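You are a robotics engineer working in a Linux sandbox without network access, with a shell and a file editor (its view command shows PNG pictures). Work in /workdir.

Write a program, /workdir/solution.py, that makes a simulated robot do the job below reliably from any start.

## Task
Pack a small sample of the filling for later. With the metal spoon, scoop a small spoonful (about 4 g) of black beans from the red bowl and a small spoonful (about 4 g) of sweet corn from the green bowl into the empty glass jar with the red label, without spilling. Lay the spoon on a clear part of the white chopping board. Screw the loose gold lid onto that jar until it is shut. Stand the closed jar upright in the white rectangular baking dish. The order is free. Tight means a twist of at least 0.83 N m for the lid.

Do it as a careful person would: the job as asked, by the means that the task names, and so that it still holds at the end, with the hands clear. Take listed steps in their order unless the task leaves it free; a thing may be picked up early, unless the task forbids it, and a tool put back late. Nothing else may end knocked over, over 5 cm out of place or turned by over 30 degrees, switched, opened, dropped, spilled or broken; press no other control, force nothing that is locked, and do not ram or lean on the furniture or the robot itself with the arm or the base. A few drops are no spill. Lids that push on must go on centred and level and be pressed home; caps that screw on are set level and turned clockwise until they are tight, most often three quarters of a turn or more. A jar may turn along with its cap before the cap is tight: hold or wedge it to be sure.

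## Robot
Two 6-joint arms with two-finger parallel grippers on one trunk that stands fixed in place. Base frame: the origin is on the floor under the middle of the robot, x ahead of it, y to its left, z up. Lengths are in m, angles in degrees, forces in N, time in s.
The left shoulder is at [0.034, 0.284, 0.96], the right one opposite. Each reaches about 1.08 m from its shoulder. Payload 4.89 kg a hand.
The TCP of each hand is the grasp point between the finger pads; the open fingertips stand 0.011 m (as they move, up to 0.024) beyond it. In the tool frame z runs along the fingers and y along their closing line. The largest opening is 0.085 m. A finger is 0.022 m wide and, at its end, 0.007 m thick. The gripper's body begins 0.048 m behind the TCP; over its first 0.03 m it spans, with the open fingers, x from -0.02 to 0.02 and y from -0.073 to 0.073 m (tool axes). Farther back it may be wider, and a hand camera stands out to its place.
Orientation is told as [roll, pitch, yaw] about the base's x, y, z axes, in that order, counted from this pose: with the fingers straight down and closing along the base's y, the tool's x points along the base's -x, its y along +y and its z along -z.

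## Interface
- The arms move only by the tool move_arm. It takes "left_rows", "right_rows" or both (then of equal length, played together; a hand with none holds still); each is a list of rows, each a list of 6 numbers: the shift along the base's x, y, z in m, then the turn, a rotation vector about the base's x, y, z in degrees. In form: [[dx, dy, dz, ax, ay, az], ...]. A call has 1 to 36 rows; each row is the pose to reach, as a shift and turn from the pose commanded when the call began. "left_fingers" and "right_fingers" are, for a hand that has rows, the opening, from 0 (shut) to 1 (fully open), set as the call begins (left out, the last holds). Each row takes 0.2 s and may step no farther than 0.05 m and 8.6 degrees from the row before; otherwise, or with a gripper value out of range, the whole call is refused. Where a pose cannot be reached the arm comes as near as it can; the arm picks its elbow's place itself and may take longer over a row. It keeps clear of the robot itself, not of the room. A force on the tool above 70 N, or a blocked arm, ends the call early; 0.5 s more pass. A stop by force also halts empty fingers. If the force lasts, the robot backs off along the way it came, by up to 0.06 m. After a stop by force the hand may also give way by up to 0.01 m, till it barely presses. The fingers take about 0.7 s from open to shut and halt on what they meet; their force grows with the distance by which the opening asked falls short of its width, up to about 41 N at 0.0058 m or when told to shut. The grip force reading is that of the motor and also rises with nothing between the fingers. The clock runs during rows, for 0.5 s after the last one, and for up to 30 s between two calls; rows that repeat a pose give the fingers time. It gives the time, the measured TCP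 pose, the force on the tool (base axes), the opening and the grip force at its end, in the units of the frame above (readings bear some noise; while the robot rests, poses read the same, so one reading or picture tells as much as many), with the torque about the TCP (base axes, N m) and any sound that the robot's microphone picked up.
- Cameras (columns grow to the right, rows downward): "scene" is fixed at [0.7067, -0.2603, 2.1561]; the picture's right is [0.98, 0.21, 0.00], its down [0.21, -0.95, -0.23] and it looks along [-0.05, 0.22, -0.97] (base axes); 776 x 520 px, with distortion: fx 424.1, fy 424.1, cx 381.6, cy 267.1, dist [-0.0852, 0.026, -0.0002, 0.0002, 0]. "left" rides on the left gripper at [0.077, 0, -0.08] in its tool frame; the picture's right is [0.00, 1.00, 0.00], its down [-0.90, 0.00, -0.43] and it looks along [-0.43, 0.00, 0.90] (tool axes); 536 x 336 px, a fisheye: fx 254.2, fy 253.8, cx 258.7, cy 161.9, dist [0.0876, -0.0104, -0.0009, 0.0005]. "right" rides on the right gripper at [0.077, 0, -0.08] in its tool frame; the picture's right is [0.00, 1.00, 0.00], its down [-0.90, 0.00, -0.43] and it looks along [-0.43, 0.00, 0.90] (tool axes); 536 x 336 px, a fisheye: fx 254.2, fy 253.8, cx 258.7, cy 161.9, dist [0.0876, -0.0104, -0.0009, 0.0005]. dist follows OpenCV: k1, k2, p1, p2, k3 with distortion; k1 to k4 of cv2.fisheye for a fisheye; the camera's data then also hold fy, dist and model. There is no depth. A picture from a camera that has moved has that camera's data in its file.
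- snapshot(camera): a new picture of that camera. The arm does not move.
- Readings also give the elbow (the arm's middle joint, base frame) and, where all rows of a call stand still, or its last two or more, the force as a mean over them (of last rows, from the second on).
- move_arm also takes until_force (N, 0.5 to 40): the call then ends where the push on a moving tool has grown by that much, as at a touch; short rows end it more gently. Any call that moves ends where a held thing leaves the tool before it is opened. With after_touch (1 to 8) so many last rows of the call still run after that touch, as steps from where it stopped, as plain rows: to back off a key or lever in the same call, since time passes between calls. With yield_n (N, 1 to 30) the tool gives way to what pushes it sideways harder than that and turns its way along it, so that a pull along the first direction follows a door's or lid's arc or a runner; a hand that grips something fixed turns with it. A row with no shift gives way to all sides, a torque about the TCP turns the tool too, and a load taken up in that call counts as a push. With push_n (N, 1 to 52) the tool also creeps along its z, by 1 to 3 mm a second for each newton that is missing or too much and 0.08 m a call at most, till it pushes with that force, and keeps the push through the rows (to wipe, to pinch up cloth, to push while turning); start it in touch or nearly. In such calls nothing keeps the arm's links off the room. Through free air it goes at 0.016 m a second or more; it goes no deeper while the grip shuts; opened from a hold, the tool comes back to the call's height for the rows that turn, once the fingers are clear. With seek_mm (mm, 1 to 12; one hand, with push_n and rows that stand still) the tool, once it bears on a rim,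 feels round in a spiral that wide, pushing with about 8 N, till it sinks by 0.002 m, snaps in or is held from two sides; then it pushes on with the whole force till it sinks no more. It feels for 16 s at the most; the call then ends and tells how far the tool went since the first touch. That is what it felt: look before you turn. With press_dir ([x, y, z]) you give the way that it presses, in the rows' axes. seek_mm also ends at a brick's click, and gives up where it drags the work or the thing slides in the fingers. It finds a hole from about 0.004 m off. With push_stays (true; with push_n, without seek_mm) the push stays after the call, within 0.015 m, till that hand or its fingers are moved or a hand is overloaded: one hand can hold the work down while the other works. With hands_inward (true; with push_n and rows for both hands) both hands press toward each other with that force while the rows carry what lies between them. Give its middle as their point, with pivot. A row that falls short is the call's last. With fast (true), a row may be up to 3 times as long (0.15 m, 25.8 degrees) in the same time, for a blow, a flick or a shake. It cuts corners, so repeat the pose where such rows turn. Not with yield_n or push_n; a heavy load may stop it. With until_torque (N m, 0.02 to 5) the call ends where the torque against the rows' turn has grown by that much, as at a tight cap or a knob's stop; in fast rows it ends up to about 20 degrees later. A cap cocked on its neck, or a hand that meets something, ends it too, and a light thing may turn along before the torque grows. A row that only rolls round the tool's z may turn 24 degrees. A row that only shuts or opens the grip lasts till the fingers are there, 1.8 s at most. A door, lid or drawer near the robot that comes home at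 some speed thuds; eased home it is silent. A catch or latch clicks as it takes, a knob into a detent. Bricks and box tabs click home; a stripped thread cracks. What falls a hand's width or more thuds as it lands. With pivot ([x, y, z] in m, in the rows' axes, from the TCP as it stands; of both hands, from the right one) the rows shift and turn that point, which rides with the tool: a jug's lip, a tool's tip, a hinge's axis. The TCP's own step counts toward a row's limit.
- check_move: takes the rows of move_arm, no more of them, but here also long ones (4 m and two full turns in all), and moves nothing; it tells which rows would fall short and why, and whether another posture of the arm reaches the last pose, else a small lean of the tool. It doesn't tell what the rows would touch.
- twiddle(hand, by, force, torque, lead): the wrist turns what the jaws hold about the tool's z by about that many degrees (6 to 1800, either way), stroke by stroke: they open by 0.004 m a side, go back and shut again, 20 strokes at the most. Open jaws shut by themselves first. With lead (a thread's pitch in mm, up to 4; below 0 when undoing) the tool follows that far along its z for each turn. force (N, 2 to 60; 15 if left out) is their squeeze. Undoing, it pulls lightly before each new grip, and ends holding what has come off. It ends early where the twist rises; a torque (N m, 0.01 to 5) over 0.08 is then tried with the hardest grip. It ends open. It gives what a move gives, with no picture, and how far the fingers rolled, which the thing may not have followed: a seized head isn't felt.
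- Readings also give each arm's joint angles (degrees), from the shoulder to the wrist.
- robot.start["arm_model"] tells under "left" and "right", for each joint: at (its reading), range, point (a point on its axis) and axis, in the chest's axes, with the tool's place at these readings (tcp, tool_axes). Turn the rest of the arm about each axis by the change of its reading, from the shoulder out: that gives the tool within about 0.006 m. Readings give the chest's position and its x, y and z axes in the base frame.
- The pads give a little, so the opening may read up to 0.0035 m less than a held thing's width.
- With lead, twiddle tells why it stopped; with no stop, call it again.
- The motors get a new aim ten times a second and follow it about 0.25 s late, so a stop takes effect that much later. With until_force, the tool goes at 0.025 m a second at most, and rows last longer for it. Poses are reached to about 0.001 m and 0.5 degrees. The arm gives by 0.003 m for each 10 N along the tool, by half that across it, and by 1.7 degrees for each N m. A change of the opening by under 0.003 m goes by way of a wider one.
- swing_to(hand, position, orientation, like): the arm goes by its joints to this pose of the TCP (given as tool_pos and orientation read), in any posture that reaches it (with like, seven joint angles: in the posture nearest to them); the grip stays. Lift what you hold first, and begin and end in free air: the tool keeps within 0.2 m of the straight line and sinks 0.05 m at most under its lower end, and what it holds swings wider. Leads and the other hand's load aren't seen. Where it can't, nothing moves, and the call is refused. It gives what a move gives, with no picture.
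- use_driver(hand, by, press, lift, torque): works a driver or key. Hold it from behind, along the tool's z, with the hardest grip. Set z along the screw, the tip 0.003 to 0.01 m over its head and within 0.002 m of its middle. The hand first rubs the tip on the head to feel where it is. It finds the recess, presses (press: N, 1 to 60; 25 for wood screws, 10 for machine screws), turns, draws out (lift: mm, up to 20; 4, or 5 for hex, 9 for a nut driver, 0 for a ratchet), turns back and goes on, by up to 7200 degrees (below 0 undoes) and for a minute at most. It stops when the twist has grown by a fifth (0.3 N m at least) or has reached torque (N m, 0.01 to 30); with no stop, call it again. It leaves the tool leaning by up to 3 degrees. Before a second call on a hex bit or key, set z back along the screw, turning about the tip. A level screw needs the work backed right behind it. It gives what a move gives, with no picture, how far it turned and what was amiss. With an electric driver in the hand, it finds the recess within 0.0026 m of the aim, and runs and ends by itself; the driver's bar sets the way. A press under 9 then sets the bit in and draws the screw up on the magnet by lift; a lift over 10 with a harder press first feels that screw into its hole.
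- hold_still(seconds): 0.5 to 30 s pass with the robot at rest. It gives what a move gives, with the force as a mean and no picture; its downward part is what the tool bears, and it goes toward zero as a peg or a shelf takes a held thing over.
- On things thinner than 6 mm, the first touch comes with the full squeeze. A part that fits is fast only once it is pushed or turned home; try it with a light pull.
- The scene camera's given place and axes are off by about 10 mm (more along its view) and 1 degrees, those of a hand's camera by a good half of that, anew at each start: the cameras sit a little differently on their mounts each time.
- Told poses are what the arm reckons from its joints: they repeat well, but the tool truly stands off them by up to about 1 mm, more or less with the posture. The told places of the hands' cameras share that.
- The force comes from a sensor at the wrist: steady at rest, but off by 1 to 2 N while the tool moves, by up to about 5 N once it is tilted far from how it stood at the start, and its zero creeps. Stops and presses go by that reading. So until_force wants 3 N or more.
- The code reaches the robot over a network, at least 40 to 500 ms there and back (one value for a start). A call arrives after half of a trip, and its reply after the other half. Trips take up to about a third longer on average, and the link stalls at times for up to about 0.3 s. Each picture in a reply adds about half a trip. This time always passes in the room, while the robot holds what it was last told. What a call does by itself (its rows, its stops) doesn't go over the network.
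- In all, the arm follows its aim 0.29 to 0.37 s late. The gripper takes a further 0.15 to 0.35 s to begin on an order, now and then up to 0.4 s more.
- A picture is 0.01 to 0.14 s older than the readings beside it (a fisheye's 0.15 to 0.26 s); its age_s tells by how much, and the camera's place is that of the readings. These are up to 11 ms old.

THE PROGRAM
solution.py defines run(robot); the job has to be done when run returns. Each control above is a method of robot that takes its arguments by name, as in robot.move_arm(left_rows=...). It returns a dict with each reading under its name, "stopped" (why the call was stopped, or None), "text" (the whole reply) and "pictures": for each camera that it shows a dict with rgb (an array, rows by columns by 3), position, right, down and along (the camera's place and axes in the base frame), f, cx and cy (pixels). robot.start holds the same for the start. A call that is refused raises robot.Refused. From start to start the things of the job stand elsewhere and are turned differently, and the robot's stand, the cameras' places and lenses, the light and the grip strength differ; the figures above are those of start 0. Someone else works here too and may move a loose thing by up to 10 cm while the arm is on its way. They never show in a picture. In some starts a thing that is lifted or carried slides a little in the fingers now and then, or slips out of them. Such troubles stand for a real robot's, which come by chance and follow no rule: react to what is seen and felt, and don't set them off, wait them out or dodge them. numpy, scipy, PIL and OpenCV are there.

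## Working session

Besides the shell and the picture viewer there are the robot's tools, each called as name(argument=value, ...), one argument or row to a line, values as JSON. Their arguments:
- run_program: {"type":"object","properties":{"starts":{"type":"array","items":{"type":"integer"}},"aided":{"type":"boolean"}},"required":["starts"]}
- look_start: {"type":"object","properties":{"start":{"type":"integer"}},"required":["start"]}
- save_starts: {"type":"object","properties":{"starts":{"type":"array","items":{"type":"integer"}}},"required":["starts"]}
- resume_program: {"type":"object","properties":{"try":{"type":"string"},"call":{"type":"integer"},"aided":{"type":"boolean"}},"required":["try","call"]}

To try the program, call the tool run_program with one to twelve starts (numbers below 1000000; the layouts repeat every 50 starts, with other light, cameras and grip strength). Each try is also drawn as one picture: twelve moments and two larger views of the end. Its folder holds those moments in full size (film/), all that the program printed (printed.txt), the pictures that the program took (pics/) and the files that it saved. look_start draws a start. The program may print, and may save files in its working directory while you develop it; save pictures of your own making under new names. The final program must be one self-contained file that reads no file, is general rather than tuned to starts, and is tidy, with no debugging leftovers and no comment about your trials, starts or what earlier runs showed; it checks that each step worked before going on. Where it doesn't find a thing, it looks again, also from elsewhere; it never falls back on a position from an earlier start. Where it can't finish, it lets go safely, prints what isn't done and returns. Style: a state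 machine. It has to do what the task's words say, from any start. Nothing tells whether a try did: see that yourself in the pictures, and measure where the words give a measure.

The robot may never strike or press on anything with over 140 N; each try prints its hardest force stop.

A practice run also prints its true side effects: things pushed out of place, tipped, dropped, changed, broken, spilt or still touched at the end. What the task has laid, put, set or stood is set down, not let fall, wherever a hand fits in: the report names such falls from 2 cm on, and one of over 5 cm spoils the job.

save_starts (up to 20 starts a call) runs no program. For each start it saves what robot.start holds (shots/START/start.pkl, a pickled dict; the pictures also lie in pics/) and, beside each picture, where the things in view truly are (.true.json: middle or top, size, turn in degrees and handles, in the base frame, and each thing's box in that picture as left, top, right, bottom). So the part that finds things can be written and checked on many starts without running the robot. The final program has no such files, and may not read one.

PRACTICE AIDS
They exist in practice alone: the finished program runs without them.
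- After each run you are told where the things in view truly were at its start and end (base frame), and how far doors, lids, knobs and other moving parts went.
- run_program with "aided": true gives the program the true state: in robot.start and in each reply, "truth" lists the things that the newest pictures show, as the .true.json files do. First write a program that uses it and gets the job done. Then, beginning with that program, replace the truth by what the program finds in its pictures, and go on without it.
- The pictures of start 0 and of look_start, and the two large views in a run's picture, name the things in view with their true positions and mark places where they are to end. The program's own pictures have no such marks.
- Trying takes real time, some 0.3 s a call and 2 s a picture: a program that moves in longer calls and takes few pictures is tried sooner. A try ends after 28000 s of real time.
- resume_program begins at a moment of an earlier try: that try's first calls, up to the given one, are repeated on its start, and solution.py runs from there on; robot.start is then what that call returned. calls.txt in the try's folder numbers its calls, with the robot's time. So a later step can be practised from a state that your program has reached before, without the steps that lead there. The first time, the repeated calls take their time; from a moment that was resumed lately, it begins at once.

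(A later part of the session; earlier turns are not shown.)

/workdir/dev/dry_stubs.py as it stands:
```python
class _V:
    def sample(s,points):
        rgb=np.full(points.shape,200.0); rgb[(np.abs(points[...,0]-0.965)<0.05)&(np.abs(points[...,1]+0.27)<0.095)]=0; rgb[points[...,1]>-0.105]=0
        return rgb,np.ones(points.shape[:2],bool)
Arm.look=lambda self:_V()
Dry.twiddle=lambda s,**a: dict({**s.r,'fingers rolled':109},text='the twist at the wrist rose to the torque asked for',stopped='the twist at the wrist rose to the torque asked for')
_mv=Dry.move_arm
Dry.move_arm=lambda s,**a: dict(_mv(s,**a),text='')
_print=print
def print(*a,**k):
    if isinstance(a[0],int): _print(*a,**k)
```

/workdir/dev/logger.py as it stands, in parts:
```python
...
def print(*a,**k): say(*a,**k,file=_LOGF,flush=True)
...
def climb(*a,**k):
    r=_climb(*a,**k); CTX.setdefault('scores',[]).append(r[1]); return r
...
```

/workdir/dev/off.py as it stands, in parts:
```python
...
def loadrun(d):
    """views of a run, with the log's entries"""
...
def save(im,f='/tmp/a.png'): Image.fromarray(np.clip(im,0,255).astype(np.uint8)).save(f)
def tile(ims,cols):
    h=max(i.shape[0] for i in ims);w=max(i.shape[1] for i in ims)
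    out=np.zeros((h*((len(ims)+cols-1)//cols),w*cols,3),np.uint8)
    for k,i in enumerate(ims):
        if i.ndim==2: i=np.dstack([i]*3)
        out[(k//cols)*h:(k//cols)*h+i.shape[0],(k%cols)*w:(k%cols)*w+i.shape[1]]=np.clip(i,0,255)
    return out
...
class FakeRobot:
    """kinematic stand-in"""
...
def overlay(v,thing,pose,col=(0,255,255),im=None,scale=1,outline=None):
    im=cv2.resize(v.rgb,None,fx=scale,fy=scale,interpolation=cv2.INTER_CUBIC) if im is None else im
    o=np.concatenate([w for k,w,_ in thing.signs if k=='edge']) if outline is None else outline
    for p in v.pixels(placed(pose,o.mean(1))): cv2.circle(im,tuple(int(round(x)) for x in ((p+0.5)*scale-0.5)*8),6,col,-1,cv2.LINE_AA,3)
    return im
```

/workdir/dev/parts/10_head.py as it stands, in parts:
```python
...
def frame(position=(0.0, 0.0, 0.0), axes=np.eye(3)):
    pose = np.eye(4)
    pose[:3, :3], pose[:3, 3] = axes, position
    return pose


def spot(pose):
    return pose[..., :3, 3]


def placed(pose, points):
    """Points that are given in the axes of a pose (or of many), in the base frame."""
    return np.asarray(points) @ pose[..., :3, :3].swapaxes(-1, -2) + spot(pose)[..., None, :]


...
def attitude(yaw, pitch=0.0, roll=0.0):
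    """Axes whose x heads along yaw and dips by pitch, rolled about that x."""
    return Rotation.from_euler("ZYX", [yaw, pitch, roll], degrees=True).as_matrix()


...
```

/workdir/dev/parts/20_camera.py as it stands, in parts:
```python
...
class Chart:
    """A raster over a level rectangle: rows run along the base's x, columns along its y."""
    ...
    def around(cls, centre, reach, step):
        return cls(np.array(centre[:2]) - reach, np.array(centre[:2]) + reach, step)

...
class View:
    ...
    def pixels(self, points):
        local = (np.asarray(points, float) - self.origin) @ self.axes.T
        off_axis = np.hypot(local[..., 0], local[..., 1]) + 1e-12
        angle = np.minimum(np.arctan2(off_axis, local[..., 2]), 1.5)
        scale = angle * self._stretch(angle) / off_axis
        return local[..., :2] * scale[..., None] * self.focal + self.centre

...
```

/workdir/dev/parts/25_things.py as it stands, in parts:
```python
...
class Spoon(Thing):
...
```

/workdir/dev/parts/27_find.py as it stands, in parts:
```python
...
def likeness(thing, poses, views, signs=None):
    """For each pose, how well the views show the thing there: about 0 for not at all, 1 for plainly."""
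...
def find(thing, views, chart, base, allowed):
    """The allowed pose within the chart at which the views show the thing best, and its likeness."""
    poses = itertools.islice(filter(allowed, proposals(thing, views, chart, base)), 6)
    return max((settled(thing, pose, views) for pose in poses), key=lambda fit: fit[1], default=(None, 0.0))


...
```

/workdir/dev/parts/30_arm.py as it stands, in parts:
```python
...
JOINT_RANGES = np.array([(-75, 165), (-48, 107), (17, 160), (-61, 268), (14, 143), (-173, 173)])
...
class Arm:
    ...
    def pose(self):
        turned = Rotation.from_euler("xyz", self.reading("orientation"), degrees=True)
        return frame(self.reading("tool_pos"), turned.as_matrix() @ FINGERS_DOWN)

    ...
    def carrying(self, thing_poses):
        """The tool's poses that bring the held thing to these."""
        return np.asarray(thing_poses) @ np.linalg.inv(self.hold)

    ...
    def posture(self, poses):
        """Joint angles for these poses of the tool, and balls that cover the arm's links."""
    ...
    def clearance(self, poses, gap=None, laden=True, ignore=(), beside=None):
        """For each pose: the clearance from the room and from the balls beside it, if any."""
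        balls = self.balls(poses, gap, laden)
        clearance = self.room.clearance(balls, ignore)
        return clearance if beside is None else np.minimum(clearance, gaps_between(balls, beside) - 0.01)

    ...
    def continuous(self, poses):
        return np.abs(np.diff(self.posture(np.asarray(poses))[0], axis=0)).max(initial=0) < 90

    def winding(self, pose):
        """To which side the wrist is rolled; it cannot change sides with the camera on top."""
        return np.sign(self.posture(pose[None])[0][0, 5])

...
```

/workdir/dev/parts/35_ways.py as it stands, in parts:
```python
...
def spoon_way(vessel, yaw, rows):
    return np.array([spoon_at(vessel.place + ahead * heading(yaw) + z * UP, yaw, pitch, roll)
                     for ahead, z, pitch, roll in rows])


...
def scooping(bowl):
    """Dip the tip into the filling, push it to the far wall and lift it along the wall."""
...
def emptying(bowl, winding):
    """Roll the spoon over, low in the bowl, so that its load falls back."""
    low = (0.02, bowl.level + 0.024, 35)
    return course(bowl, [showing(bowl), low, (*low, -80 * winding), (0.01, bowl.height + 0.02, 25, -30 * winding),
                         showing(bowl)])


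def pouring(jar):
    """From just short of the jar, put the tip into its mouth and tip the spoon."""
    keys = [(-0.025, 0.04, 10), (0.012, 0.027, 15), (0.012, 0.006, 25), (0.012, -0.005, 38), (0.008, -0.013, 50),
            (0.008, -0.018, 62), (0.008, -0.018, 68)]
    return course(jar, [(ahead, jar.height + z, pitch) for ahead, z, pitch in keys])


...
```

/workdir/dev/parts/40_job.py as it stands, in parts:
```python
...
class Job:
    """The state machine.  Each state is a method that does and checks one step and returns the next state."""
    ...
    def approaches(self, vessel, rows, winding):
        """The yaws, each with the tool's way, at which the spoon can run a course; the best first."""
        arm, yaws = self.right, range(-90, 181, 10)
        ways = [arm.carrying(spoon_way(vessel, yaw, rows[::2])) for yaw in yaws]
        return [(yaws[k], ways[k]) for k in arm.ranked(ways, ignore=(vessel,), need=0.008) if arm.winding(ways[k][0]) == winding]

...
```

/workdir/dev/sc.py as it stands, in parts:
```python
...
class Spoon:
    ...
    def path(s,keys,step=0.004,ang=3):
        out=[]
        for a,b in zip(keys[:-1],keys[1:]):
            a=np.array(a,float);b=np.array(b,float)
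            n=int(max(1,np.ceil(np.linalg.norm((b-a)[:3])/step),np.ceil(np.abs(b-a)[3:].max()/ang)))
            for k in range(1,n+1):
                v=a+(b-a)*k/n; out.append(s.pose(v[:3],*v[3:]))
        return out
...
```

View /tmp/a.png

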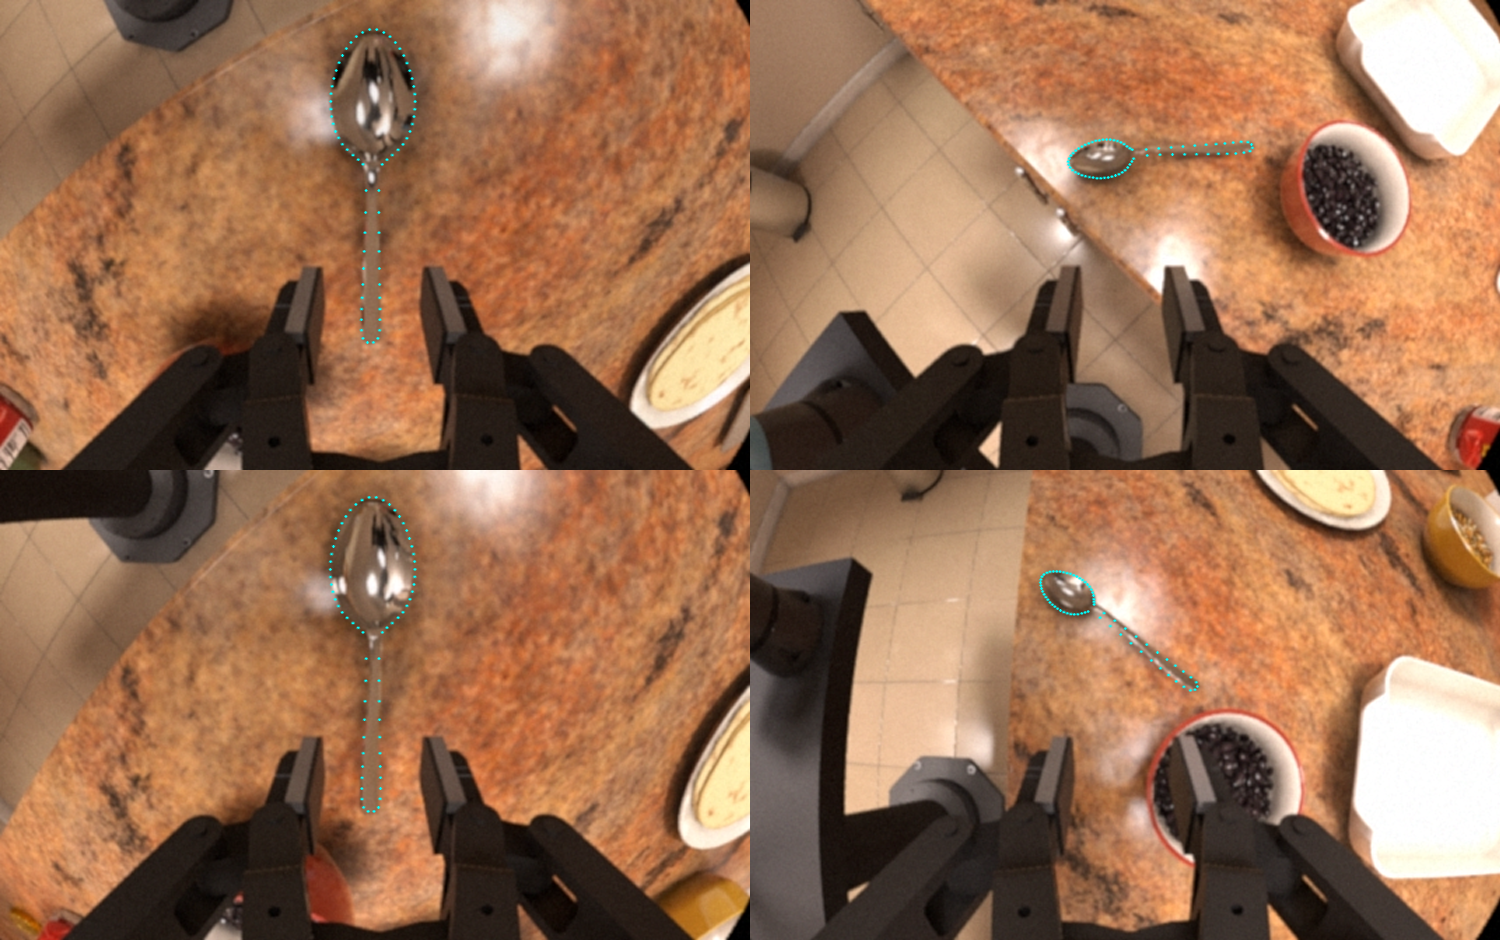

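```bash
cd /workdir && cat > /tmp/t71.py <<'E'
import sys; sys.path.insert(0,'/workdir/dev')
exec(open('/workdir/dev/off.py').read())
vs,log=loadrun('/workdir/runs/026_start64')
sp=Spoon(); pose=frame((0.6065,0.362,0.9095),attitude(143.5))
ims=[]
for k in (10,12,11,13,15,17):
    v=vs[k]
    p=pose if k>10 else frame((0.6077,0.3605,0.9095),attitude(155))
    c=v.pixels(placed(p,[(0.02,0,0.01)])[0]).astype(int)
    r=110 if k in(10,12) else 60
    im=np.pad(v.rgb,((120,120),(120,120),(0,0)))[c[1]+120-r:c[1]+120+r,c[0]+120-r:c[0]+120+r]
    ims.append(cv2.resize(im,(480,480),interpolation=cv2.INTER_CUBIC))
save(tile(ims,3))
E
python3 /tmp/t71.py; grep -n "" runs/026_start64/trace.txt | sed -n 10,22p | cut -c1-260
```

```text
10:21 63.9 pick_spoon left 4 row [ 0.0009  0.0002 -0.0397  0.0905 -0.0424 -0.025 ] {} -> [0.6078, 0.3603, 0.9653] [-0.1, 0.1, -25.2] F [0.0, -0.4, -0.3] [0.05, -0.01, 0.0] gap 0.036 0.1 
11:22 66.1 pick_spoon left 6 row [-0.0001  0.0002 -0.0298  0.048  -0.133   0.0749] {'until_force': 7} -> [0.6084, 0.3605, 0.936] [-0.1, 0.0, -25.2] F [-0.3, -1.3, -0.6] [0.19, -0.05, 0.02] gap 0.036 0.1 
12:23 67.8 pick_spoon left 1 row [0. 0. 0. 0. 0. 0.] {'left_fingers': 0.0} -> [0.608, 0.3604, 0.9357] [0.2, -0.4, -25.2] F [0.4, -0.9, -0.9] [0.14, 0.07, 0.01] gap 0.0076 44.4 
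13:24 69.9 pick_spoon left 6 row [-0.0003  0.0001  0.0298 -0.0109  0.4471  0.0743] {} -> [0.6072, 0.3604, 0.9661] [-0.1, 0.0, -25.2] F [-0.7, -0.9, -0.8] [0.14, -0.11, -0.01] gap 0.0076 44.7 
14:25 72.7 pass_spoon left 10 row [ -0.0577   0.0459   0.0687 -12.8163  -9.0677 -59.4321] {} -> [0.5664, 0.3938, 1.0142] [0.3, -10.8, -68.0] F [1.3, -0.3, -0.9] [0.03, 0.16, 0.01] gap 0.0 35.8 stopped in row 9 (left hand): the held thing left the tool; the com
15:26 74.4 recover left 1 row [0. 0. 0. 0. 0. 0.] {'left_fingers': 0.3529411764705882} -> [0.5663, 0.3934, 1.0143] [0.4, -10.7, -67.6] F [1.3, -0.5, 0.4] [0.06, 0.2, 0.0] gap 0.0299 0.1 
16:27 76.5 recover left 6 row [-0.0058  0.0127  0.0737 -0.     -0.     -0.    ] {} -> [0.5604, 0.406, 1.0879] [0.2, -10.6, -67.6] F [1.3, -1.4, -0.3] [0.18, 0.18, -0.01] gap 0.0299 0.0 
17:28 79.9 recover left 12 row [ -0.0866  -0.1106   0.0404  47.3164  -9.2383 -63.5944] {} -> [0.4736, 0.295, 1.1289] [0.1, 35.2, -134.8] F [0.2, -3.4, -0.1] [0.48, -0.02, 0.15] gap 0.0299 0.0 
18:30 85.3 pick_spoon left 15 row [  0.1326   0.0672  -0.1234 -39.6436  -2.7538  94.4688] {'left_fingers': 0.4235294117647058} -> [0.6065, 0.3628, 1.005] [0.0, 0.0, -37.2] F [-0.5, -0.2, -0.2] [0.02, -0.07, 0.01] gap 0.036 0.2 
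19:32 89.6 recover left 10 row [ -0.0003  -0.1341   0.1233  32.4575  16.112  -51.1008] {} -> [0.6057, 0.2284, 1.1279] [0.2, 35.0, -89.7] F [-1.6, -2.3, -0.1] [0.33, -0.23, -0.2] gap 0.036 0.0 
20:34 94.0 pick_spoon left 10 row [ -0.0005   0.1333  -0.1224 -32.4691 -16.0925  51.1254] {'left_fingers': 0.4235294117647058} -> [0.6049, 0.3615, 1.0057] [0.2, -0.2, -37.0] F [0.5, -1.0, -0.8] [0.13, 0.07, 0.01] gap 0.036 0.1 
21:36 98.3 recover left 10 row [  0.0003  -0.1333   0.1226  32.5306  16.4435 -51.2137] {} -> [0.6055, 0.2285, 1.1287] [0.0, 35.1, -89.9] F [-1.3, -3.3, -0.6] [0.48, -0.19, -0.18] gap 0.036 0.0 
22:38 102.7 pick_spoon left 10 row [  0.       0.1336  -0.1232 -32.5426 -16.1499  50.8858] {'left_fingers': 0.4235294117647058} -> [0.606, 0.3621, 1.0058] [0.0, -0.1, -37.5] F [-0.1, -1.2, 0.0] [0.17, -0.01, 0.0] gap 0.036 0.1 
```

View /tmp/a.png

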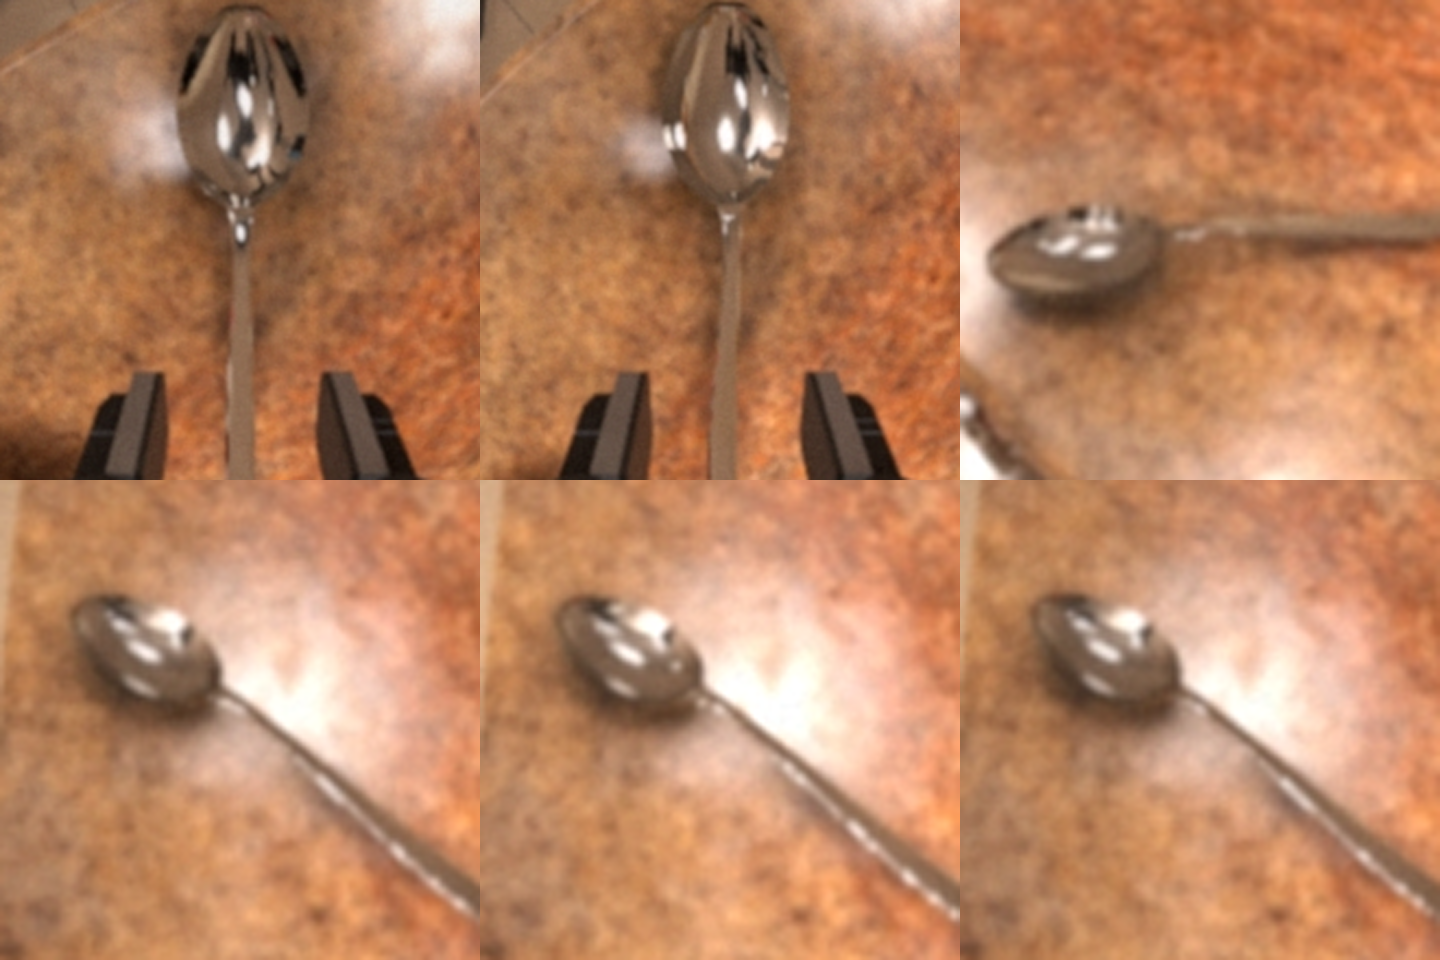

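```bash
cd /workdir && sed -n 10,32p runs/025_start64/log.txt | cut -c1-200; cat > /tmp/t72.py <<'E'
import sys; sys.path.insert(0,'/workdir/dev')
exec(open('/workdir/dev/off.py').read())
vs,log=loadrun('/workdir/runs/025_start64')
ims=[]
for k in range(10,16):
    v=vs[k]; print(k,v.tag,v.hand,v.file)
    ims.append(cv2.resize(v.rgb[0:260,130:390],(500,500),interpolation=cv2.INTER_CUBIC))
save(tile(ims,3))
E
python3 /tmp/t72.py; cat /tmp/t62.py
```

```text
== pick_spoon t=39 call=18
  58 locate spoon True views [10] best 0.98 rest 0.98 0.98 0.64 [0.6079 0.3601] 155 
== pass_spoon t=67 call=24
  71 stop [move_arm] stopped in row 10 (left hand): the held thing left the tool; the comma L [0.5501 0.4059 1.0347] [-0.2 -0.2 -0.8] R [ 0.6203 -0.2404  1.1704] [ 0.2 -0.7  1.3]
pass_spoon: the spoon has left the left hand
== recover t=71 call=25
  78 locate spoon True views [11] best 1.08 rest 1.08 0.61 0.61 [0.5662 0.3274] 102 
== pick_spoon t=78 call=29
  83 locate spoon True views [12] best 0.94 rest 0.94 0.94 0.56 [0.5665 0.3269] 102 
== pass_spoon t=92 call=35
  101 refit spoon 0.57 views [13, 14] shift [-1.9 -4.2 -2. ] turn [-30.    3.7  -1. ] 
== scoop t=113 call=43
  121 refit spoon 0.83 views [15, 16] shift [ 1.8  0.6 -3. ] turn [16.5 -5.2  0.4] 
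  121 locate bean bowl True views [15, 16] best 1.19 rest 1.19 1.19 0.24 [0.687  0.2145] 0 
load bean bowl black depth 0.0050 -> 0.00 g (0)
  133 refit spoon 0.80 views [17, 18] shift [0.6 1.1 4.9] turn [ 0.  3. -1.] 
  133 locate bean bowl True views [17, 18] best 1.22 rest 1.22 1.22 0.24 [0.687  0.2143] 0 
load bean bowl black depth 0.0050 -> 2.33 g (432)
  143 refit spoon 0.76 views [19, 20] shift [-0.1  1.3  0.6] turn [ 6.   1.1 -0.1] 
  143 locate bean bowl True views [19, 20] best 1.26 rest 1.26 1.26 0.31 [0.687  0.2145] 0 
load bean bowl black depth 0.0062 -> 2.29 g (427)
scoop: the spoon has left the right hand
== recover t=153 call=55
10 pick_spoon left /workdir/runs/025_start64/pics/026_left.png
11 recover left /workdir/runs/025_start64/pics/038_left.png
12 pick_spoon left /workdir/runs/025_start64/pics/040_left.png
13 pass_spoon left /workdir/runs/025_start64/pics/050_left.png
14 pass_spoon right /workdir/runs/025_start64/pics/051_right.png
15 load black 0.0050 left /workdir/runs/025_start64/pics/061_left.png
import sys; sys.path.insert(0,'/workdir/dev')
exec(open('/workdir/dev/off.py').read())
class C: pass
for d in sys.argv[1:]:
    vs,log=loadrun(d)
    for a,b in zip(vs,vs[1:]):
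        if a.hand=='left' and 'spoon' in a.log and a.log['left']['held']=='spoon':
            sp=Spoon(); c=C(); c.pose,c.hold=a.log['left']['pose'],a.log['left']['hold']; sp.carrier=c
            P,s=in_hand(sp,[a,b]); D=np.linalg.inv(sp.pose)@P
            t=[t for t in a.log.get('truth') or [] if t['name']=='spoon']
            end=(np.linalg.inv(sp.pose)@P@[-0.078,0,0.003,1])[:3]-[-0.078,0,0.003]
            print(d[5:],'%.2f'%s,'L %.2f R %.2f'%tuple(likeness(sp,P[None],[v],sp.outline)[0] for v in (a,b)),(spot(D)*1000).round(1),Rotation.from_matrix(D[:3,:3]).as_rotvec(True).round(1),'end',(end*1000).round(1),*(((t[0]['centre']-placed(Q,[(0,0,0.009)])[0])@P[:3,:3]*1000).round(1) for Q in (sp.pose,P) if t))
```

View /tmp/a.png

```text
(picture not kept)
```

```bash
cd /workdir && grep -E "pick_spoon|pass_spoon" runs/025_start64/trace.txt | grep -E "fingers': 0.0\}" | cut -c1-220; ls runs | tr '\n' ' '; cat > /tmp/t73.py <<'E'
import sys; sys.path.insert(0,'/workdir/dev')
exec(open('/workdir/dev/off.py').read())
sp=Spoon()
def rocked(pose,roll):
    ax=np.array([0.992,0,0.127]); p=np.array([0,0,0.0129])
    return pose@frame(p,Rotation.from_rotvec(ax*roll,True).as_matrix())@frame(-p)
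for d in sys.argv[1:]:
    try: vs,log=loadrun(d)
    except Exception as e: print(d,e); continue
    n=0
    for k,v in enumerate(vs):
        if v.tag=='pick_spoon' and 'belief' in v.log and n<3:
            n+=1
            nxt=vs[k+1].log['belief']['spoon'] if k+1<len(vs) and not vs[k+1].log['left']['held'] and 0 else None
            p,s=find(sp,[v],Chart.around(spot(v.log['belief']['spoon']),0.13,0.0025),v.log['counter'],lambda p:True)
            out=[]
            for roll in range(-32,33,8):
                q,s2=climb(lambda P:likeness(sp,P,[v]),rocked(p,roll),[(0.002,0,0,0,0,0),(0,0.002,0,0,0,0),(0,0,0,0,0,1.5)])
                out.append(s2)
            print(d[5:],k,'%.2f'%s,' '.join('%.2f'%x for x in out),'best',range(-32,33,8)[int(np.argmax(out))])
E
timeout 500 python3 /tmp/t73.py runs/026_* runs/025_* runs/024_* runs/023_* runs/022_*
```

```text
23 64.8 pick_spoon left 1 row [0. 0. 0. 0. 0. 0.] {'left_fingers': 0.0} -> [0.6084, 0.3603, 0.9352] [-0.1, -0.1, -25.2] F [-0.1, -0.7, -0.1] [0.09, 0.0, 0.0] gap 0.0076 44.4 
34 89.8 pick_spoon left 1 row [0. 0. 0. 0. 0. 0.] {'left_fingers': 0.0} -> [0.5664, 0.3268, 0.9355] [0.0, 0.1, -78.2] F [-0.9, -1.4, -0.4] [0.19, -0.11, 0.01] gap 0.0076 44.0 
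41 108.7 pass_spoon right 1 row [0. 0. 0. 0. 0. 0.] {'right_fingers': 0.0} -> [0.5551, 0.1157, 1.0408] [41.1, 43.0, -46.0] F [-0.3, -1.4, -0.3] [0.1, 0.06, -0.01] gap 0.0119 44.7 
002_start3 003_start12 004_start17 005_start15 005_start17 006_start17 007_start17 008_start13 009_start17 010_start3 012_start50 012_start52 013_start51 013_start54 013_start55 013_start57 013_start58 013_start60 013_start62 013_start66 013_start68 013_start69 014_start50 014_start51 015_start52 015_start53 016_start50 016_start60 017_start57 017_start58 017_start60 017_start63 018_start63 019_start0 020_start51 020_start52 021_start54 021_start55 021_start57 021_start63 022_start55 023_start105 023_start51 023_start53 023_start55 023_start56 023_start59 024_start58 024_start60 024_start61 024_start64 025_start110 025_start58 025_start64 025_start69 026_start58 026_start64 026_start58 10 1.22 1.07 1.08 1.04 1.15 1.22 1.19 1.10 1.08 1.05 best 0
026_start64 10 0.99 0.69 0.81 0.89 0.98 0.99 0.96 0.86 0.79 0.72 best 0
026_start64 12 0.76 0.63 0.66 0.69 0.72 0.76 0.80 0.81 0.73 0.73 best 16
026_start64 14 0.75 0.64 0.62 0.67 0.71 0.75 0.81 0.80 0.73 0.70 best 8
025_start110 10 1.11 0.97 0.92 0.93 1.07 1.11 1.06 0.92 0.92 0.86 best 0
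025_start110 44 1.12 1.01 1.18 1.26 1.20 1.12 1.10 1.06 0.95 0.91 best -16
025_start58 10 1.23 1.04 1.08 1.05 1.18 1.23 1.18 1.06 1.02 1.00 best 0
025_start64 10 0.98 0.70 0.80 0.89 0.97 0.98 0.94 0.84 0.80 0.74 best 0
025_start64 12 0.94 0.83 0.96 1.03 0.99 0.94 0.90 0.86 0.75 0.74 best -16
025_start69 10 1.29 1.12 1.20 1.17 1.27 1.29 1.23 1.09 1.04 1.03 best 0
025_start69 12 0.90 0.83 0.88 0.91 0.89 0.90 0.93 0.93 0.95 0.96 best 32
024_start58 10 1.20 1.05 1.09 1.05 1.16 1.20 1.17 1.06 1.01 0.99 best 0
024_start60 10 1.11 0.91 0.88 0.90 1.07 1.11 1.08 0.95 0.93 0.86 best 0
024_start61 10 1.12 0.92 0.96 1.02 1.11 1.12 1.10 1.01 0.83 0.80 best 0
024_start64 10 1.00 0.71 0.80 0.90 0.98 1.00 0.97 0.87 0.84 0.76 best 0
023_start105 10 1.24 1.09 1.18 1.14 1.23 1.24 1.18 1.07 1.04 1.02 best 0
023_start51 10 0.97 0.78 0.84 0.86 0.95 0.97 0.93 0.82 0.86 0.84 best 0
023_start53 10 1.17 0.94 0.92 1.02 1.13 1.17 1.12 1.00 0.89 0.85 best 0
023_start55 10 1.24 1.09 1.18 1.13 1.24 1.24 1.17 1.04 1.04 1.05 best 0
023_start56 18 0.97 0.81 0.88 0.85 0.95 0.97 0.93 0.84 0.92 0.85 best 0
023_start59 10 1.23 0.91 0.96 1.11 1.22 1.23 1.19 1.06 0.99 0.99 best 0
```

```bash
cd /workdir && cat dev/fuzz.py | head -120; cat dev/fuzz.sh; grep -E "pass_spoon|scoop" runs/026_start58/trace.txt | cut -c1-250
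```

```text
"""fuzz.py first last : random layouts, kinematics only"""
import sys; ARGS=sys.argv[1:]; __name__='fuzz'
exec(open('/workdir/dev/dry.py').read())
ROOM=Room(0.91)
def rim(n,P):
    th=getattr(ROOM,n); return placed(P,Spoon.edge) if n=='spoon' else placed(P,circle(th.radius,0,24)) if hasattr(th,'radius') else placed(P,np.concatenate(mirrored(strokes(th.edge,longest=0.02)[:,0],*QUARTERS)))
def free(T,n,P,margin):
    r=Room(0.91)
    for m,p in T.items():
        if m!=n: getattr(r,m).rest=p@frame((-0.02*(m=='board'),0,0))
    pts=rim(n,P); return r.footroom(np.vstack([pts,spot(P)]))>margin and pts[:,0].min()>T['front']+0.015 if 'front' in T else None
def layout(rng):
    x0,y0=rng.choice([0.5,0.55,0.55,0.6,0.6]),rng.choice([-0.25,-0.25,-0.3,-0.3,-0.3,-0.35])
    T={'lid':frame((x0,y0,0.91)),'board':frame((x0+0.36,y0+0.03,0.91),attitude(-88))}
    def ok(n,P,margin):
        r=Room(0.91)
        for m,p in T.items():
            if m!=n: getattr(r,m).rest=p@frame((-0.02*(m=='board'),0,0))
        pts=rim(n,P); return r.footroom(np.vstack([pts,spot(P)]))>margin and pts[:,0].min()>x0-0.125 and pts[:,0].max()<1.13+0.05*(n in('dish','board'))
    for n,dx,dy in (('dish',(0.27,0.41),(0.42,0.59)),('spoon',(-0.08,0.12),(0.64,0.85)),('beans',(-0.06,0.12),(0.36,0.7)),('corn',(-0.05,0.14),(-0.05,0.21)),('jar',(-0.08,0.16),(0.06,0.46))):
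        for _ in range(300):
            P=frame((x0+rng.uniform(*dx),y0+rng.uniform(*dy),0.91),attitude(rng.uniform(0,360) if n in('dish','spoon') else 0))
            if ok(n,P,0.035): T[n]=P; break
        else: return layout(rng)
    moved=None
    if rng.random()<0.6:
        n=rng.choice(['spoon','spoon','spoon','jar','jar','lid','lid','beans','corn'])
        for _ in range(100):
            P=shifted(T[n],heading(rng.uniform(0,360))*rng.uniform(0.05,0.1))@frame(axes=attitude(rng.uniform(-25,25)*(n=='spoon')))
            if ok(n,P,0.01): T[n]=P; moved=n; break
    return T,moved,x0-0.14
def fuzz(seed,verbose=False):
    global calibrate
    rng=np.random.default_rng(seed); T,moved,front=layout(rng)
    rb=Dry(seed%20); job=Job(rb); job.room.counter=0.91; JOB[:]=[job]; SEEN[0]=0; SEENJ.clear()
    for n,p in T.items(): getattr(job.room,n).rest=p@frame((-0.02*(n=='board'),0,0))
    bare=np.array([(x,y,0.91) for x in np.arange(front+0.02,1.0,0.02) for y in np.arange(-0.5,0.66,0.02)]); bare=bare[[job.room.footroom(p)>0.02 for p in bare]]
    calibrate=lambda *a:({'left':0,'right':0},0.91,bare)
    def refit(views):
        if job.room.spoon.carrier is job.right and not hasattr(job,'slid'):
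            job.slid=True; pads=frame(PAD_MIDDLE*UP)
            job.right.hold=pads@frame(axes=attitude(0,rng.normal(0,3)))@np.linalg.inv(pads)@job.right.hold@frame((rng.normal(0,0.002),0,0),attitude(0,0,rng.normal(0,9)))
    job.locate=lambda *a,**k: True; job.refit=refit
    state=job.survey; out=[]; fail=None; slow=0
    while state:
        rb.state=state.__name__; t=time.process_time()
        try: state=state()
        except Trouble as e:
            fail=f'{rb.state}: {e}'
            if verbose: traceback.print_exc(limit=-4)
            break
        out.append(rb.state); slow=max(slow,time.process_time()-t)
        if len(out)>25: fail='loop '+' '.join(out[-4:]); break
    odd=[s for s in out if s in('shift_spoon','move_jar','retake_lid','pass_back')]
    print(seed,'FAIL '+fail if fail else 'ok','| moved',moved,*odd,'| injar',len(SEENJ),'slow %.0f'%slow,('| '+' '.join('%s %.2f %.2f'%(n,*spot(T[n])[:2]) for n in('spoon','beans','corn','jar','lid','dish'))) if fail else '',flush=True)
    return job
if ARGS:
    seeds=range(int(ARGS[1]),int(ARGS[2]),int(ARGS[3])) if ARGS[0]=='range' else map(int,ARGS)
    for s in seeds: fuzz(s,ARGS[0]!='range')
cd /workdir; export OMP_NUM_THREADS=1 OPENBLAS_NUM_THREADS=1
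python3 dev/fuzz.py range $1 $2 2 > /tmp/f1 2>&1 & python3 dev/fuzz.py range $(($1+1)) $2 2 > /tmp/f2 2>&1; wait
cat /tmp/f1 /tmp/f2 > /tmp/f; echo ok $(grep -c " ok " /tmp/f) shift $(grep -c shift_spoon /tmp/f) movejar $(grep -c move_jar /tmp/f) noinjar $(grep " ok " /tmp/f | grep -vc "injar 2") slowest $(grep -o "slow [0-9]*" /tmp/f | sort -k2 -n | tail -1); grep -v " ok " /tmp/f | sort -k3 | cut -c1-250
25 69.1 pass_spoon left 5 row [  0.0075   0.0088   0.0698 -15.1171   0.696   11.3682] {} -> [0.6194, 0.4065, 1.035] [-0.4, -14.9, -85.3] F [0.5, 0.3, -1.0] [-0.08, 0.1, -0.02] gap 0.0076 37.3 
26 75.3 pass_spoon right 26 row [  0.0103   0.5141  -0.104    7.5217 -57.85   165.0242] {'right_fingers': 0.47058823529411764} -> [0.6301, 0.2747, 1.0659] [-0.4, 57.0, -85.8] F [-4.1, 0.9, 0.2] [0.02, -0.28, -0.59] gap 0.0397 0.0 
29 79.3 pass_spoon right 7 row [-0.0043  0.0418 -0.0337  3.3448  0.1052 -1.1609] {} -> [0.6266, 0.3162, 1.0325] [-0.6, 60.2, -87.1] F [-3.6, 1.2, 0.3] [0.0, -0.23, -0.54] gap 0.0397 0.0 
30 80.9 pass_spoon right 1 row [0. 0. 0. 0. 0. 0.] {'right_fingers': 0.0} -> [0.6265, 0.316, 1.0325] [-0.6, 60.3, -87.1] F [-4.4, 0.9, 0.5] [0.0, -0.2, -0.5] gap 0.0124 36.3 
31 83.0 pass_spoon left 1 row [0. 0. 0. 0. 0. 0.] {'left_fingers': 1.0} -> [0.6199, 0.407, 1.0345] [-0.3, -14.8, -85.3] F [-0.3, 0.8, -0.1] [-0.11, -0.03, 0.01] gap 0.0853 0.2 
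32 85.1 pass_spoon left 6 row [-0.0011  0.0179  0.0677 -0.     -0.      0.    ] {} -> [0.6181, 0.4246, 1.1029] [-0.3, -14.8, -85.3] F [0.3, 0.3, -1.2] [-0.08, 0.05, -0.02] gap 0.0853 0.0 
33 90.2 scoop left 16 row [ -0.2281   0.0553   0.1366  -0.      -0.     105.    ] {} -> [0.3904, 0.4796, 1.2391] [-0.4, -15.1, 20.0] F [0.1, -0.5, -1.1] [0.09, -0.03, 0.02] gap 0.0853 0.1 
34 96.0 scoop right 24 row [  -0.0453    0.0003    0.068   -24.8986 -144.4936   80.3215] {} -> [0.5812, 0.3165, 1.1] [0.3, -60.8, 66.8] F [-4.3, 0.4, -0.1] [-0.01, -0.25, -0.59] gap 0.0119 36.6 
35 101.7 scoop right 24 row [  -0.2449    0.0002   -0.032   -87.4237 -118.8551   78.2406] {} -> [0.3359, 0.3163, 1.0677] [-0.4, 61.7, -140.3] F [-4.9, -0.2, 0.6] [-0.04, -0.2, -0.42] gap 0.0119 36.8 
36 105.5 scoop left 14 row [  0.0995  -0.1194  -0.1435  19.3495  51.7361 -74.2536] {} -> [0.4905, 0.3603, 1.0957] [-0.1, 36.3, -60.3] F [-0.3, -0.9, -0.1] [0.08, -0.06, -0.05] gap 0.0853 0.0 
```

```bash
cd /workdir && cat dev/dry.py; for r in runs/02[3-6]_*; do echo "$r $(grep -E 'refit' $r/log.txt | head -2 | sed -E 's/ +/ /g; s/views \[[^]]*\] //; s/err.*//' | tr '\n' '|')"; done
```

```text
import sys; sys.path.insert(0,'/workdir/dev')
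exec(open('/workdir/dev/off.py').read())
import traceback
JOB=[]; TAG=['']; EXPERIMENT={'black':[0.003],'yellow':[0.008]}
class Dry(FakeRobot):
    def move_arm(s,**a):
        if 'until_force' in a and s.state in('hold_jar','move_jar','shift_spoon','set_lid','carry_jar','lay_spoon'): 
            r=FakeRobot.move_arm(s,**a); J=JOB[0]; J.link.readings={**J.link.readings,**s.r}; jar=J.room.jar
            if s.state in('carry_jar','move_jar') and jar.place[2]>0.915: r=dict(s.r,stopped=None)
            else: s.stops(a); r=dict(s.r,stopped='as much as was asked')
        else: r=FakeRobot.move_arm(s,**a); r['stopped']=None
        for n in('left','right'):
            if a.get(n+'_fingers')==0: r[n+'_finger_gap']=s.r[n+'_finger_gap']={'pick_spoon':0.0076,'shift_spoon':0.0076,'pass_spoon':0.012,'pass_back':0.0076,'pick_lid':0.061,'set_lid':0.061,'tighten':0.061,'hold_jar':0.075,'grip_jar':0.075,'move_jar':0.075}.get(s.state,0)
        return r
    def check_move(s,**a): return {}
    def stops(s,a):
        for n in('left','right'):
            if n+'_rows' in a and s.state not in('lay_spoon','shift_spoon'): s.r[n+'_tool_pos']=s.r[n+'_tool_pos']+0.008*UP
        return True
def dry(k,rng=None,verbose=False):
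    rb=Dry(k); job=Job(rb); T=true_things(k); job.room.counter=0.91; JOB[:]=[job]; SEEN[0]=0
    if rng is not None:
        for _ in range(100):
            n=rng.choice(['jar','lid','spoon','beans','corn']); P=shifted(T[n],heading(rng.uniform(0,360))*rng.uniform(0.04,0.1))
            if P[0,3]>0.45 and all(apart(spot(P),spot(T[m]))>(0.13 if m not in('board','dish') else 0.2) for m in T if m!=n): T[n]=P; break
    for n,p in T.items(): getattr(job.room,n).rest=p@frame((-0.02*(n=='board'),0,0))
    job.locate=lambda *a,**k: True; job.refit=lambda *a:None
    state=job.survey; out=[]
    while state:
        rb.state=state.__name__; r0=rb.rows; t=time.time()
        try: state=state()
        except Trouble as e: out.append(f'FAIL {rb.state}: {e}'); break
        out.append(f'{rb.state[:9]} {rb.rows-r0}'+(f'({time.time()-t:.0f}s)' if time.time()-t>2.5 else ''))
        if len(out)>30: break
    print(k,' | '.join(out),'injar',len(SEENJ),flush=True); SEENJ.clear(); return job
Arm.look=lambda self:None; Arm.view_of=lambda *a:None
close_up=lambda jar,view:(np.zeros(3),np.eye(3),1.0)
SEEN=[0]
def load_on(p,v,f):
    if JOB[0].link.robot.state=='pour':
        SEEN[0]+=1
        if SEEN[0]%2==0: return 0
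    return 620
def mass_in(*a): SEENJ.append(1); return 4.0
SEENJ=[]
calibrate=lambda *a:({'left':0,'right':0},0.91,np.array([(x,y,0.91) for x in np.arange(0.5,0.8,0.02) for y in np.arange(-0.5,0.6,0.02)]))
if os.path.exists('/workdir/dev/dry_stubs.py'): exec(open('/workdir/dev/dry_stubs.py').read())
if __name__=='__main__':
    seed=int(os.environ.get('SEED',0))
    for k in map(int,sys.argv[1:]): dry(k,np.random.default_rng(seed*100+k) if seed else None)
runs/023_start105  76 refit spoon 0.82 shift [-0.5 -0.1 0.2] turn [ 6. 0.7 -0.2] | 110 refit spoon 1.13 shift [ 0. -0.4 -1.9] turn [-3. -1. 0.] |
runs/023_start51  78 refit spoon 0.79 shift [ 0.2 -0.5 -1. ] turn [7.5 3. 0.2] | 111 refit spoon 1.12 shift [ 0.4 0. -1.6] turn [-7.5 0.2 0.7] |
runs/023_start53  93 refit spoon 0.64 shift [-1.3 -2.6 -0.7] turn [-6. -0.7 -1.5] | 130 refit spoon 1.11 shift [1. 0.3 0.4] turn [4.5 0.6 0.8] |
runs/023_start55  72 refit spoon 0.95 shift [ 0.2 0.3 -2. ] turn [ 0. -1.2 1.6] | 104 refit spoon 1.16 shift [-1.4 0.2 -6.2] turn [ 0. 2.9 -0.4] |
runs/023_start56  130 refit spoon 1.03 shift [ 0.5 -2.6 -0.3] turn [-6. 0.3 -0.8] | 163 refit spoon 1.07 shift [ 1. 0.6 -0. ] turn [ 4.5 -0.7 1. ] |
runs/023_start59  79 refit spoon 0.64 shift [-1.7 -0.1 -2.4] turn [ 3. -0.7 0.4] | 109 refit spoon 1.03 shift [ 0. -1. -1.1] turn [-3. -0.4 0. ] |
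runs/024_start58  77 refit spoon 0.65 shift [ 0.7 -0.7 -1.5] turn [-1.5 -1.6 -0.2] |
runs/024_start60  97 refit spoon 0.50 shift [-0.7 -1.5 -0.4] turn [-3. -0.3 -1.2] | 121 refit spoon 0.77 shift [ 0.5 0.5 -1.5] turn [ 6. -0.5 1.3] |
runs/024_start61  74 refit spoon 0.95 shift [ 0.1 -0.7 -2.4] turn [-6. -1.1 -2.1] | 92 refit spoon 0.88 shift [ 1. 0.2 -1.7] turn [ 4.5 -0.6 0.8] |
runs/024_start64 
runs/025_start110  84 refit spoon 0.94 shift [ 0. -0.4 -4.1] turn [ 4.5 -2.7 1.3] | 103 refit spoon 0.81 shift [1. 0.5 1. ] turn [-4.5 1.4 -0.3] |
runs/025_start58  74 refit spoon 0.65 shift [ 0.9 0.2 -1.8] turn [ 7.5 -1.6 0.5] | 105 refit spoon 0.57 shift [-1.5 -0.1 0.8] turn [-18. 0.7 0.2] |
runs/025_start64  101 refit spoon 0.57 shift [-1.9 -4.2 -2. ] turn [-30. 3.7 -1. ] | 121 refit spoon 0.83 shift [ 1.8 0.6 -3. ] turn [16.5 -5.2 0.4] |
runs/025_start69  86 refit spoon 0.85 shift [-0.4 2.3 -5.8] turn [13.6 4.2 0.4] | 106 refit spoon 0.84 shift [1.1 1.9 0.6] turn [-3. -0.5 1.5] |
runs/026_start58  75 refit roll -0 0.91 shift [ 1. -0.7 -1. ] turn [-0. -3.1 -1.2] | 106 refit roll 6 0.77 shift [-2.6 1.7 -2.3] turn [6.3 7.6 0.1] |
runs/026_start64 
```

```bash
cd /workdir && cat > /tmp/t74.py <<'E'
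import sys; sys.path.insert(0,'/workdir/dev')
exec(open('/workdir/dev/off.py').read())
vs,log=loadrun('/workdir/runs/026_start58')
sp=Spoon(); ims=[]
for k in (11,12,13,14):
    v=vs[k]; ims.append(overlay(v,sp,v.log['spoon'],scale=1.4))
save(tile(ims,2))
def job_at(log,n,k=8):
    e=log['events'][n]; job=Job(FakeRobot(k)); job.room.counter=e['counter']; by={t.name:t for t in job.room.things}
    for t,r in zip(job.room.things,e['rest']): t.rest=r
    for a,(er,h,hold,g) in zip(job.arms,e['arms']):
        a.hold=hold
        if h: a.held=by[h]; by[h].carrier=a
    job.bare=e['bare']; return job
for n in (3,4):
    job=job_at(log,n); arm=job.right; bowl=job.room.beans; job.link.readings['right_finger_gap']=0.012
    print(log['events'][n]['state'])
    for w in (1,-1):
      for yaw in range(-90,181,10):
        way=arm.carrying(spoon_way(bowl,yaw,np.r_[scooping(bowl),emptying(bowl,w)][::2]))
        if arm.winding(way[0])!=w: continue
        q=arm.posture(way)[0]; sl=np.minimum(q-JOINT_RANGES[:,0],JOINT_RANGES[:,1]-q).min(0)
        if sl.min()>-15: print(w,yaw,'clear %.3f'%arm.clearance(way,ignore=(bowl,)).min(),sl.round(),arm.continuous(way))
    print([ (w,[y for y,_ in job.approaches(job.room.jar,pouring(job.room.jar),w)]) for w in (1,-1)])
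E
python3 /tmp/t74.py
```

```text
scoop
1 60 clear 0.028 [105.  67.  41.  64.  36.  -5.] True
1 70 clear -0.005 [110.  67.  41.  66.  48.   2.] True
1 80 clear -0.031 [115.  66.  39.  71.  41.  10.] True
1 90 clear -0.040 [110.  64.  34.  80.  29.  19.] True
1 100 clear -0.023 [107.  62.  26.  95.  19.  33.] True
1 110 clear 0.008 [106.  57.  14. 116.  12.  51.] True
-1 10 clear 0.028 [ 87.  50.  -1. 108.  -4.  34.] True
-1 20 clear 0.028 [89. 55. 19. 90.  5. 21.] True
-1 30 clear 0.028 [93. 59. 29. 78. 17. 11.] True
-1 40 clear 0.028 [98. 63. 35. 70. 30.  4.] True
-1 50 clear 0.028 [105.  65.  39.  65.  44.  -3.] True
[(1, [120, 130, 110, 140, 100, 150, 90, 80, 70]), (-1, [-70, -80, -60, 10, -50])]
scoop
1 50 clear -0.016 [104.  61.  50.  54.  33.  -7.] False
1 60 clear -0.016 [109.  62.  53.  52.  46.   1.] True
1 70 clear -0.016 [114.  62.  53.  53.  55.   5.] True
1 80 clear -0.049 [114.  61.  50.  57.  40.  10.] True
1 90 clear -0.053 [109.  59.  46.  65.  27.  17.] True
1 100 clear -0.067 [106.  56.  39.  77.  15.  28.] True
1 110 clear -0.049 [105.  54.  28.  99.   7.  45.] True
1 120 clear -0.005 [104.  53.  10. 137.   2.  76.] True
-1 10 clear 0.002 [ 86.  44.  12.  96. -11.  20.] True
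-1 20 clear -0.009 [88. 49. 29. 78. -0.  8.] True
-1 30 clear -0.013 [92. 54. 39. 67. 12.  0.] True
-1 40 clear -0.015 [97. 58. 46. 59. 26. -5.] True
[(1, [120, 130, 110, 140, 100, 90, 150, 80, 70]), (-1, [-80, -70, -60, 10])]
```

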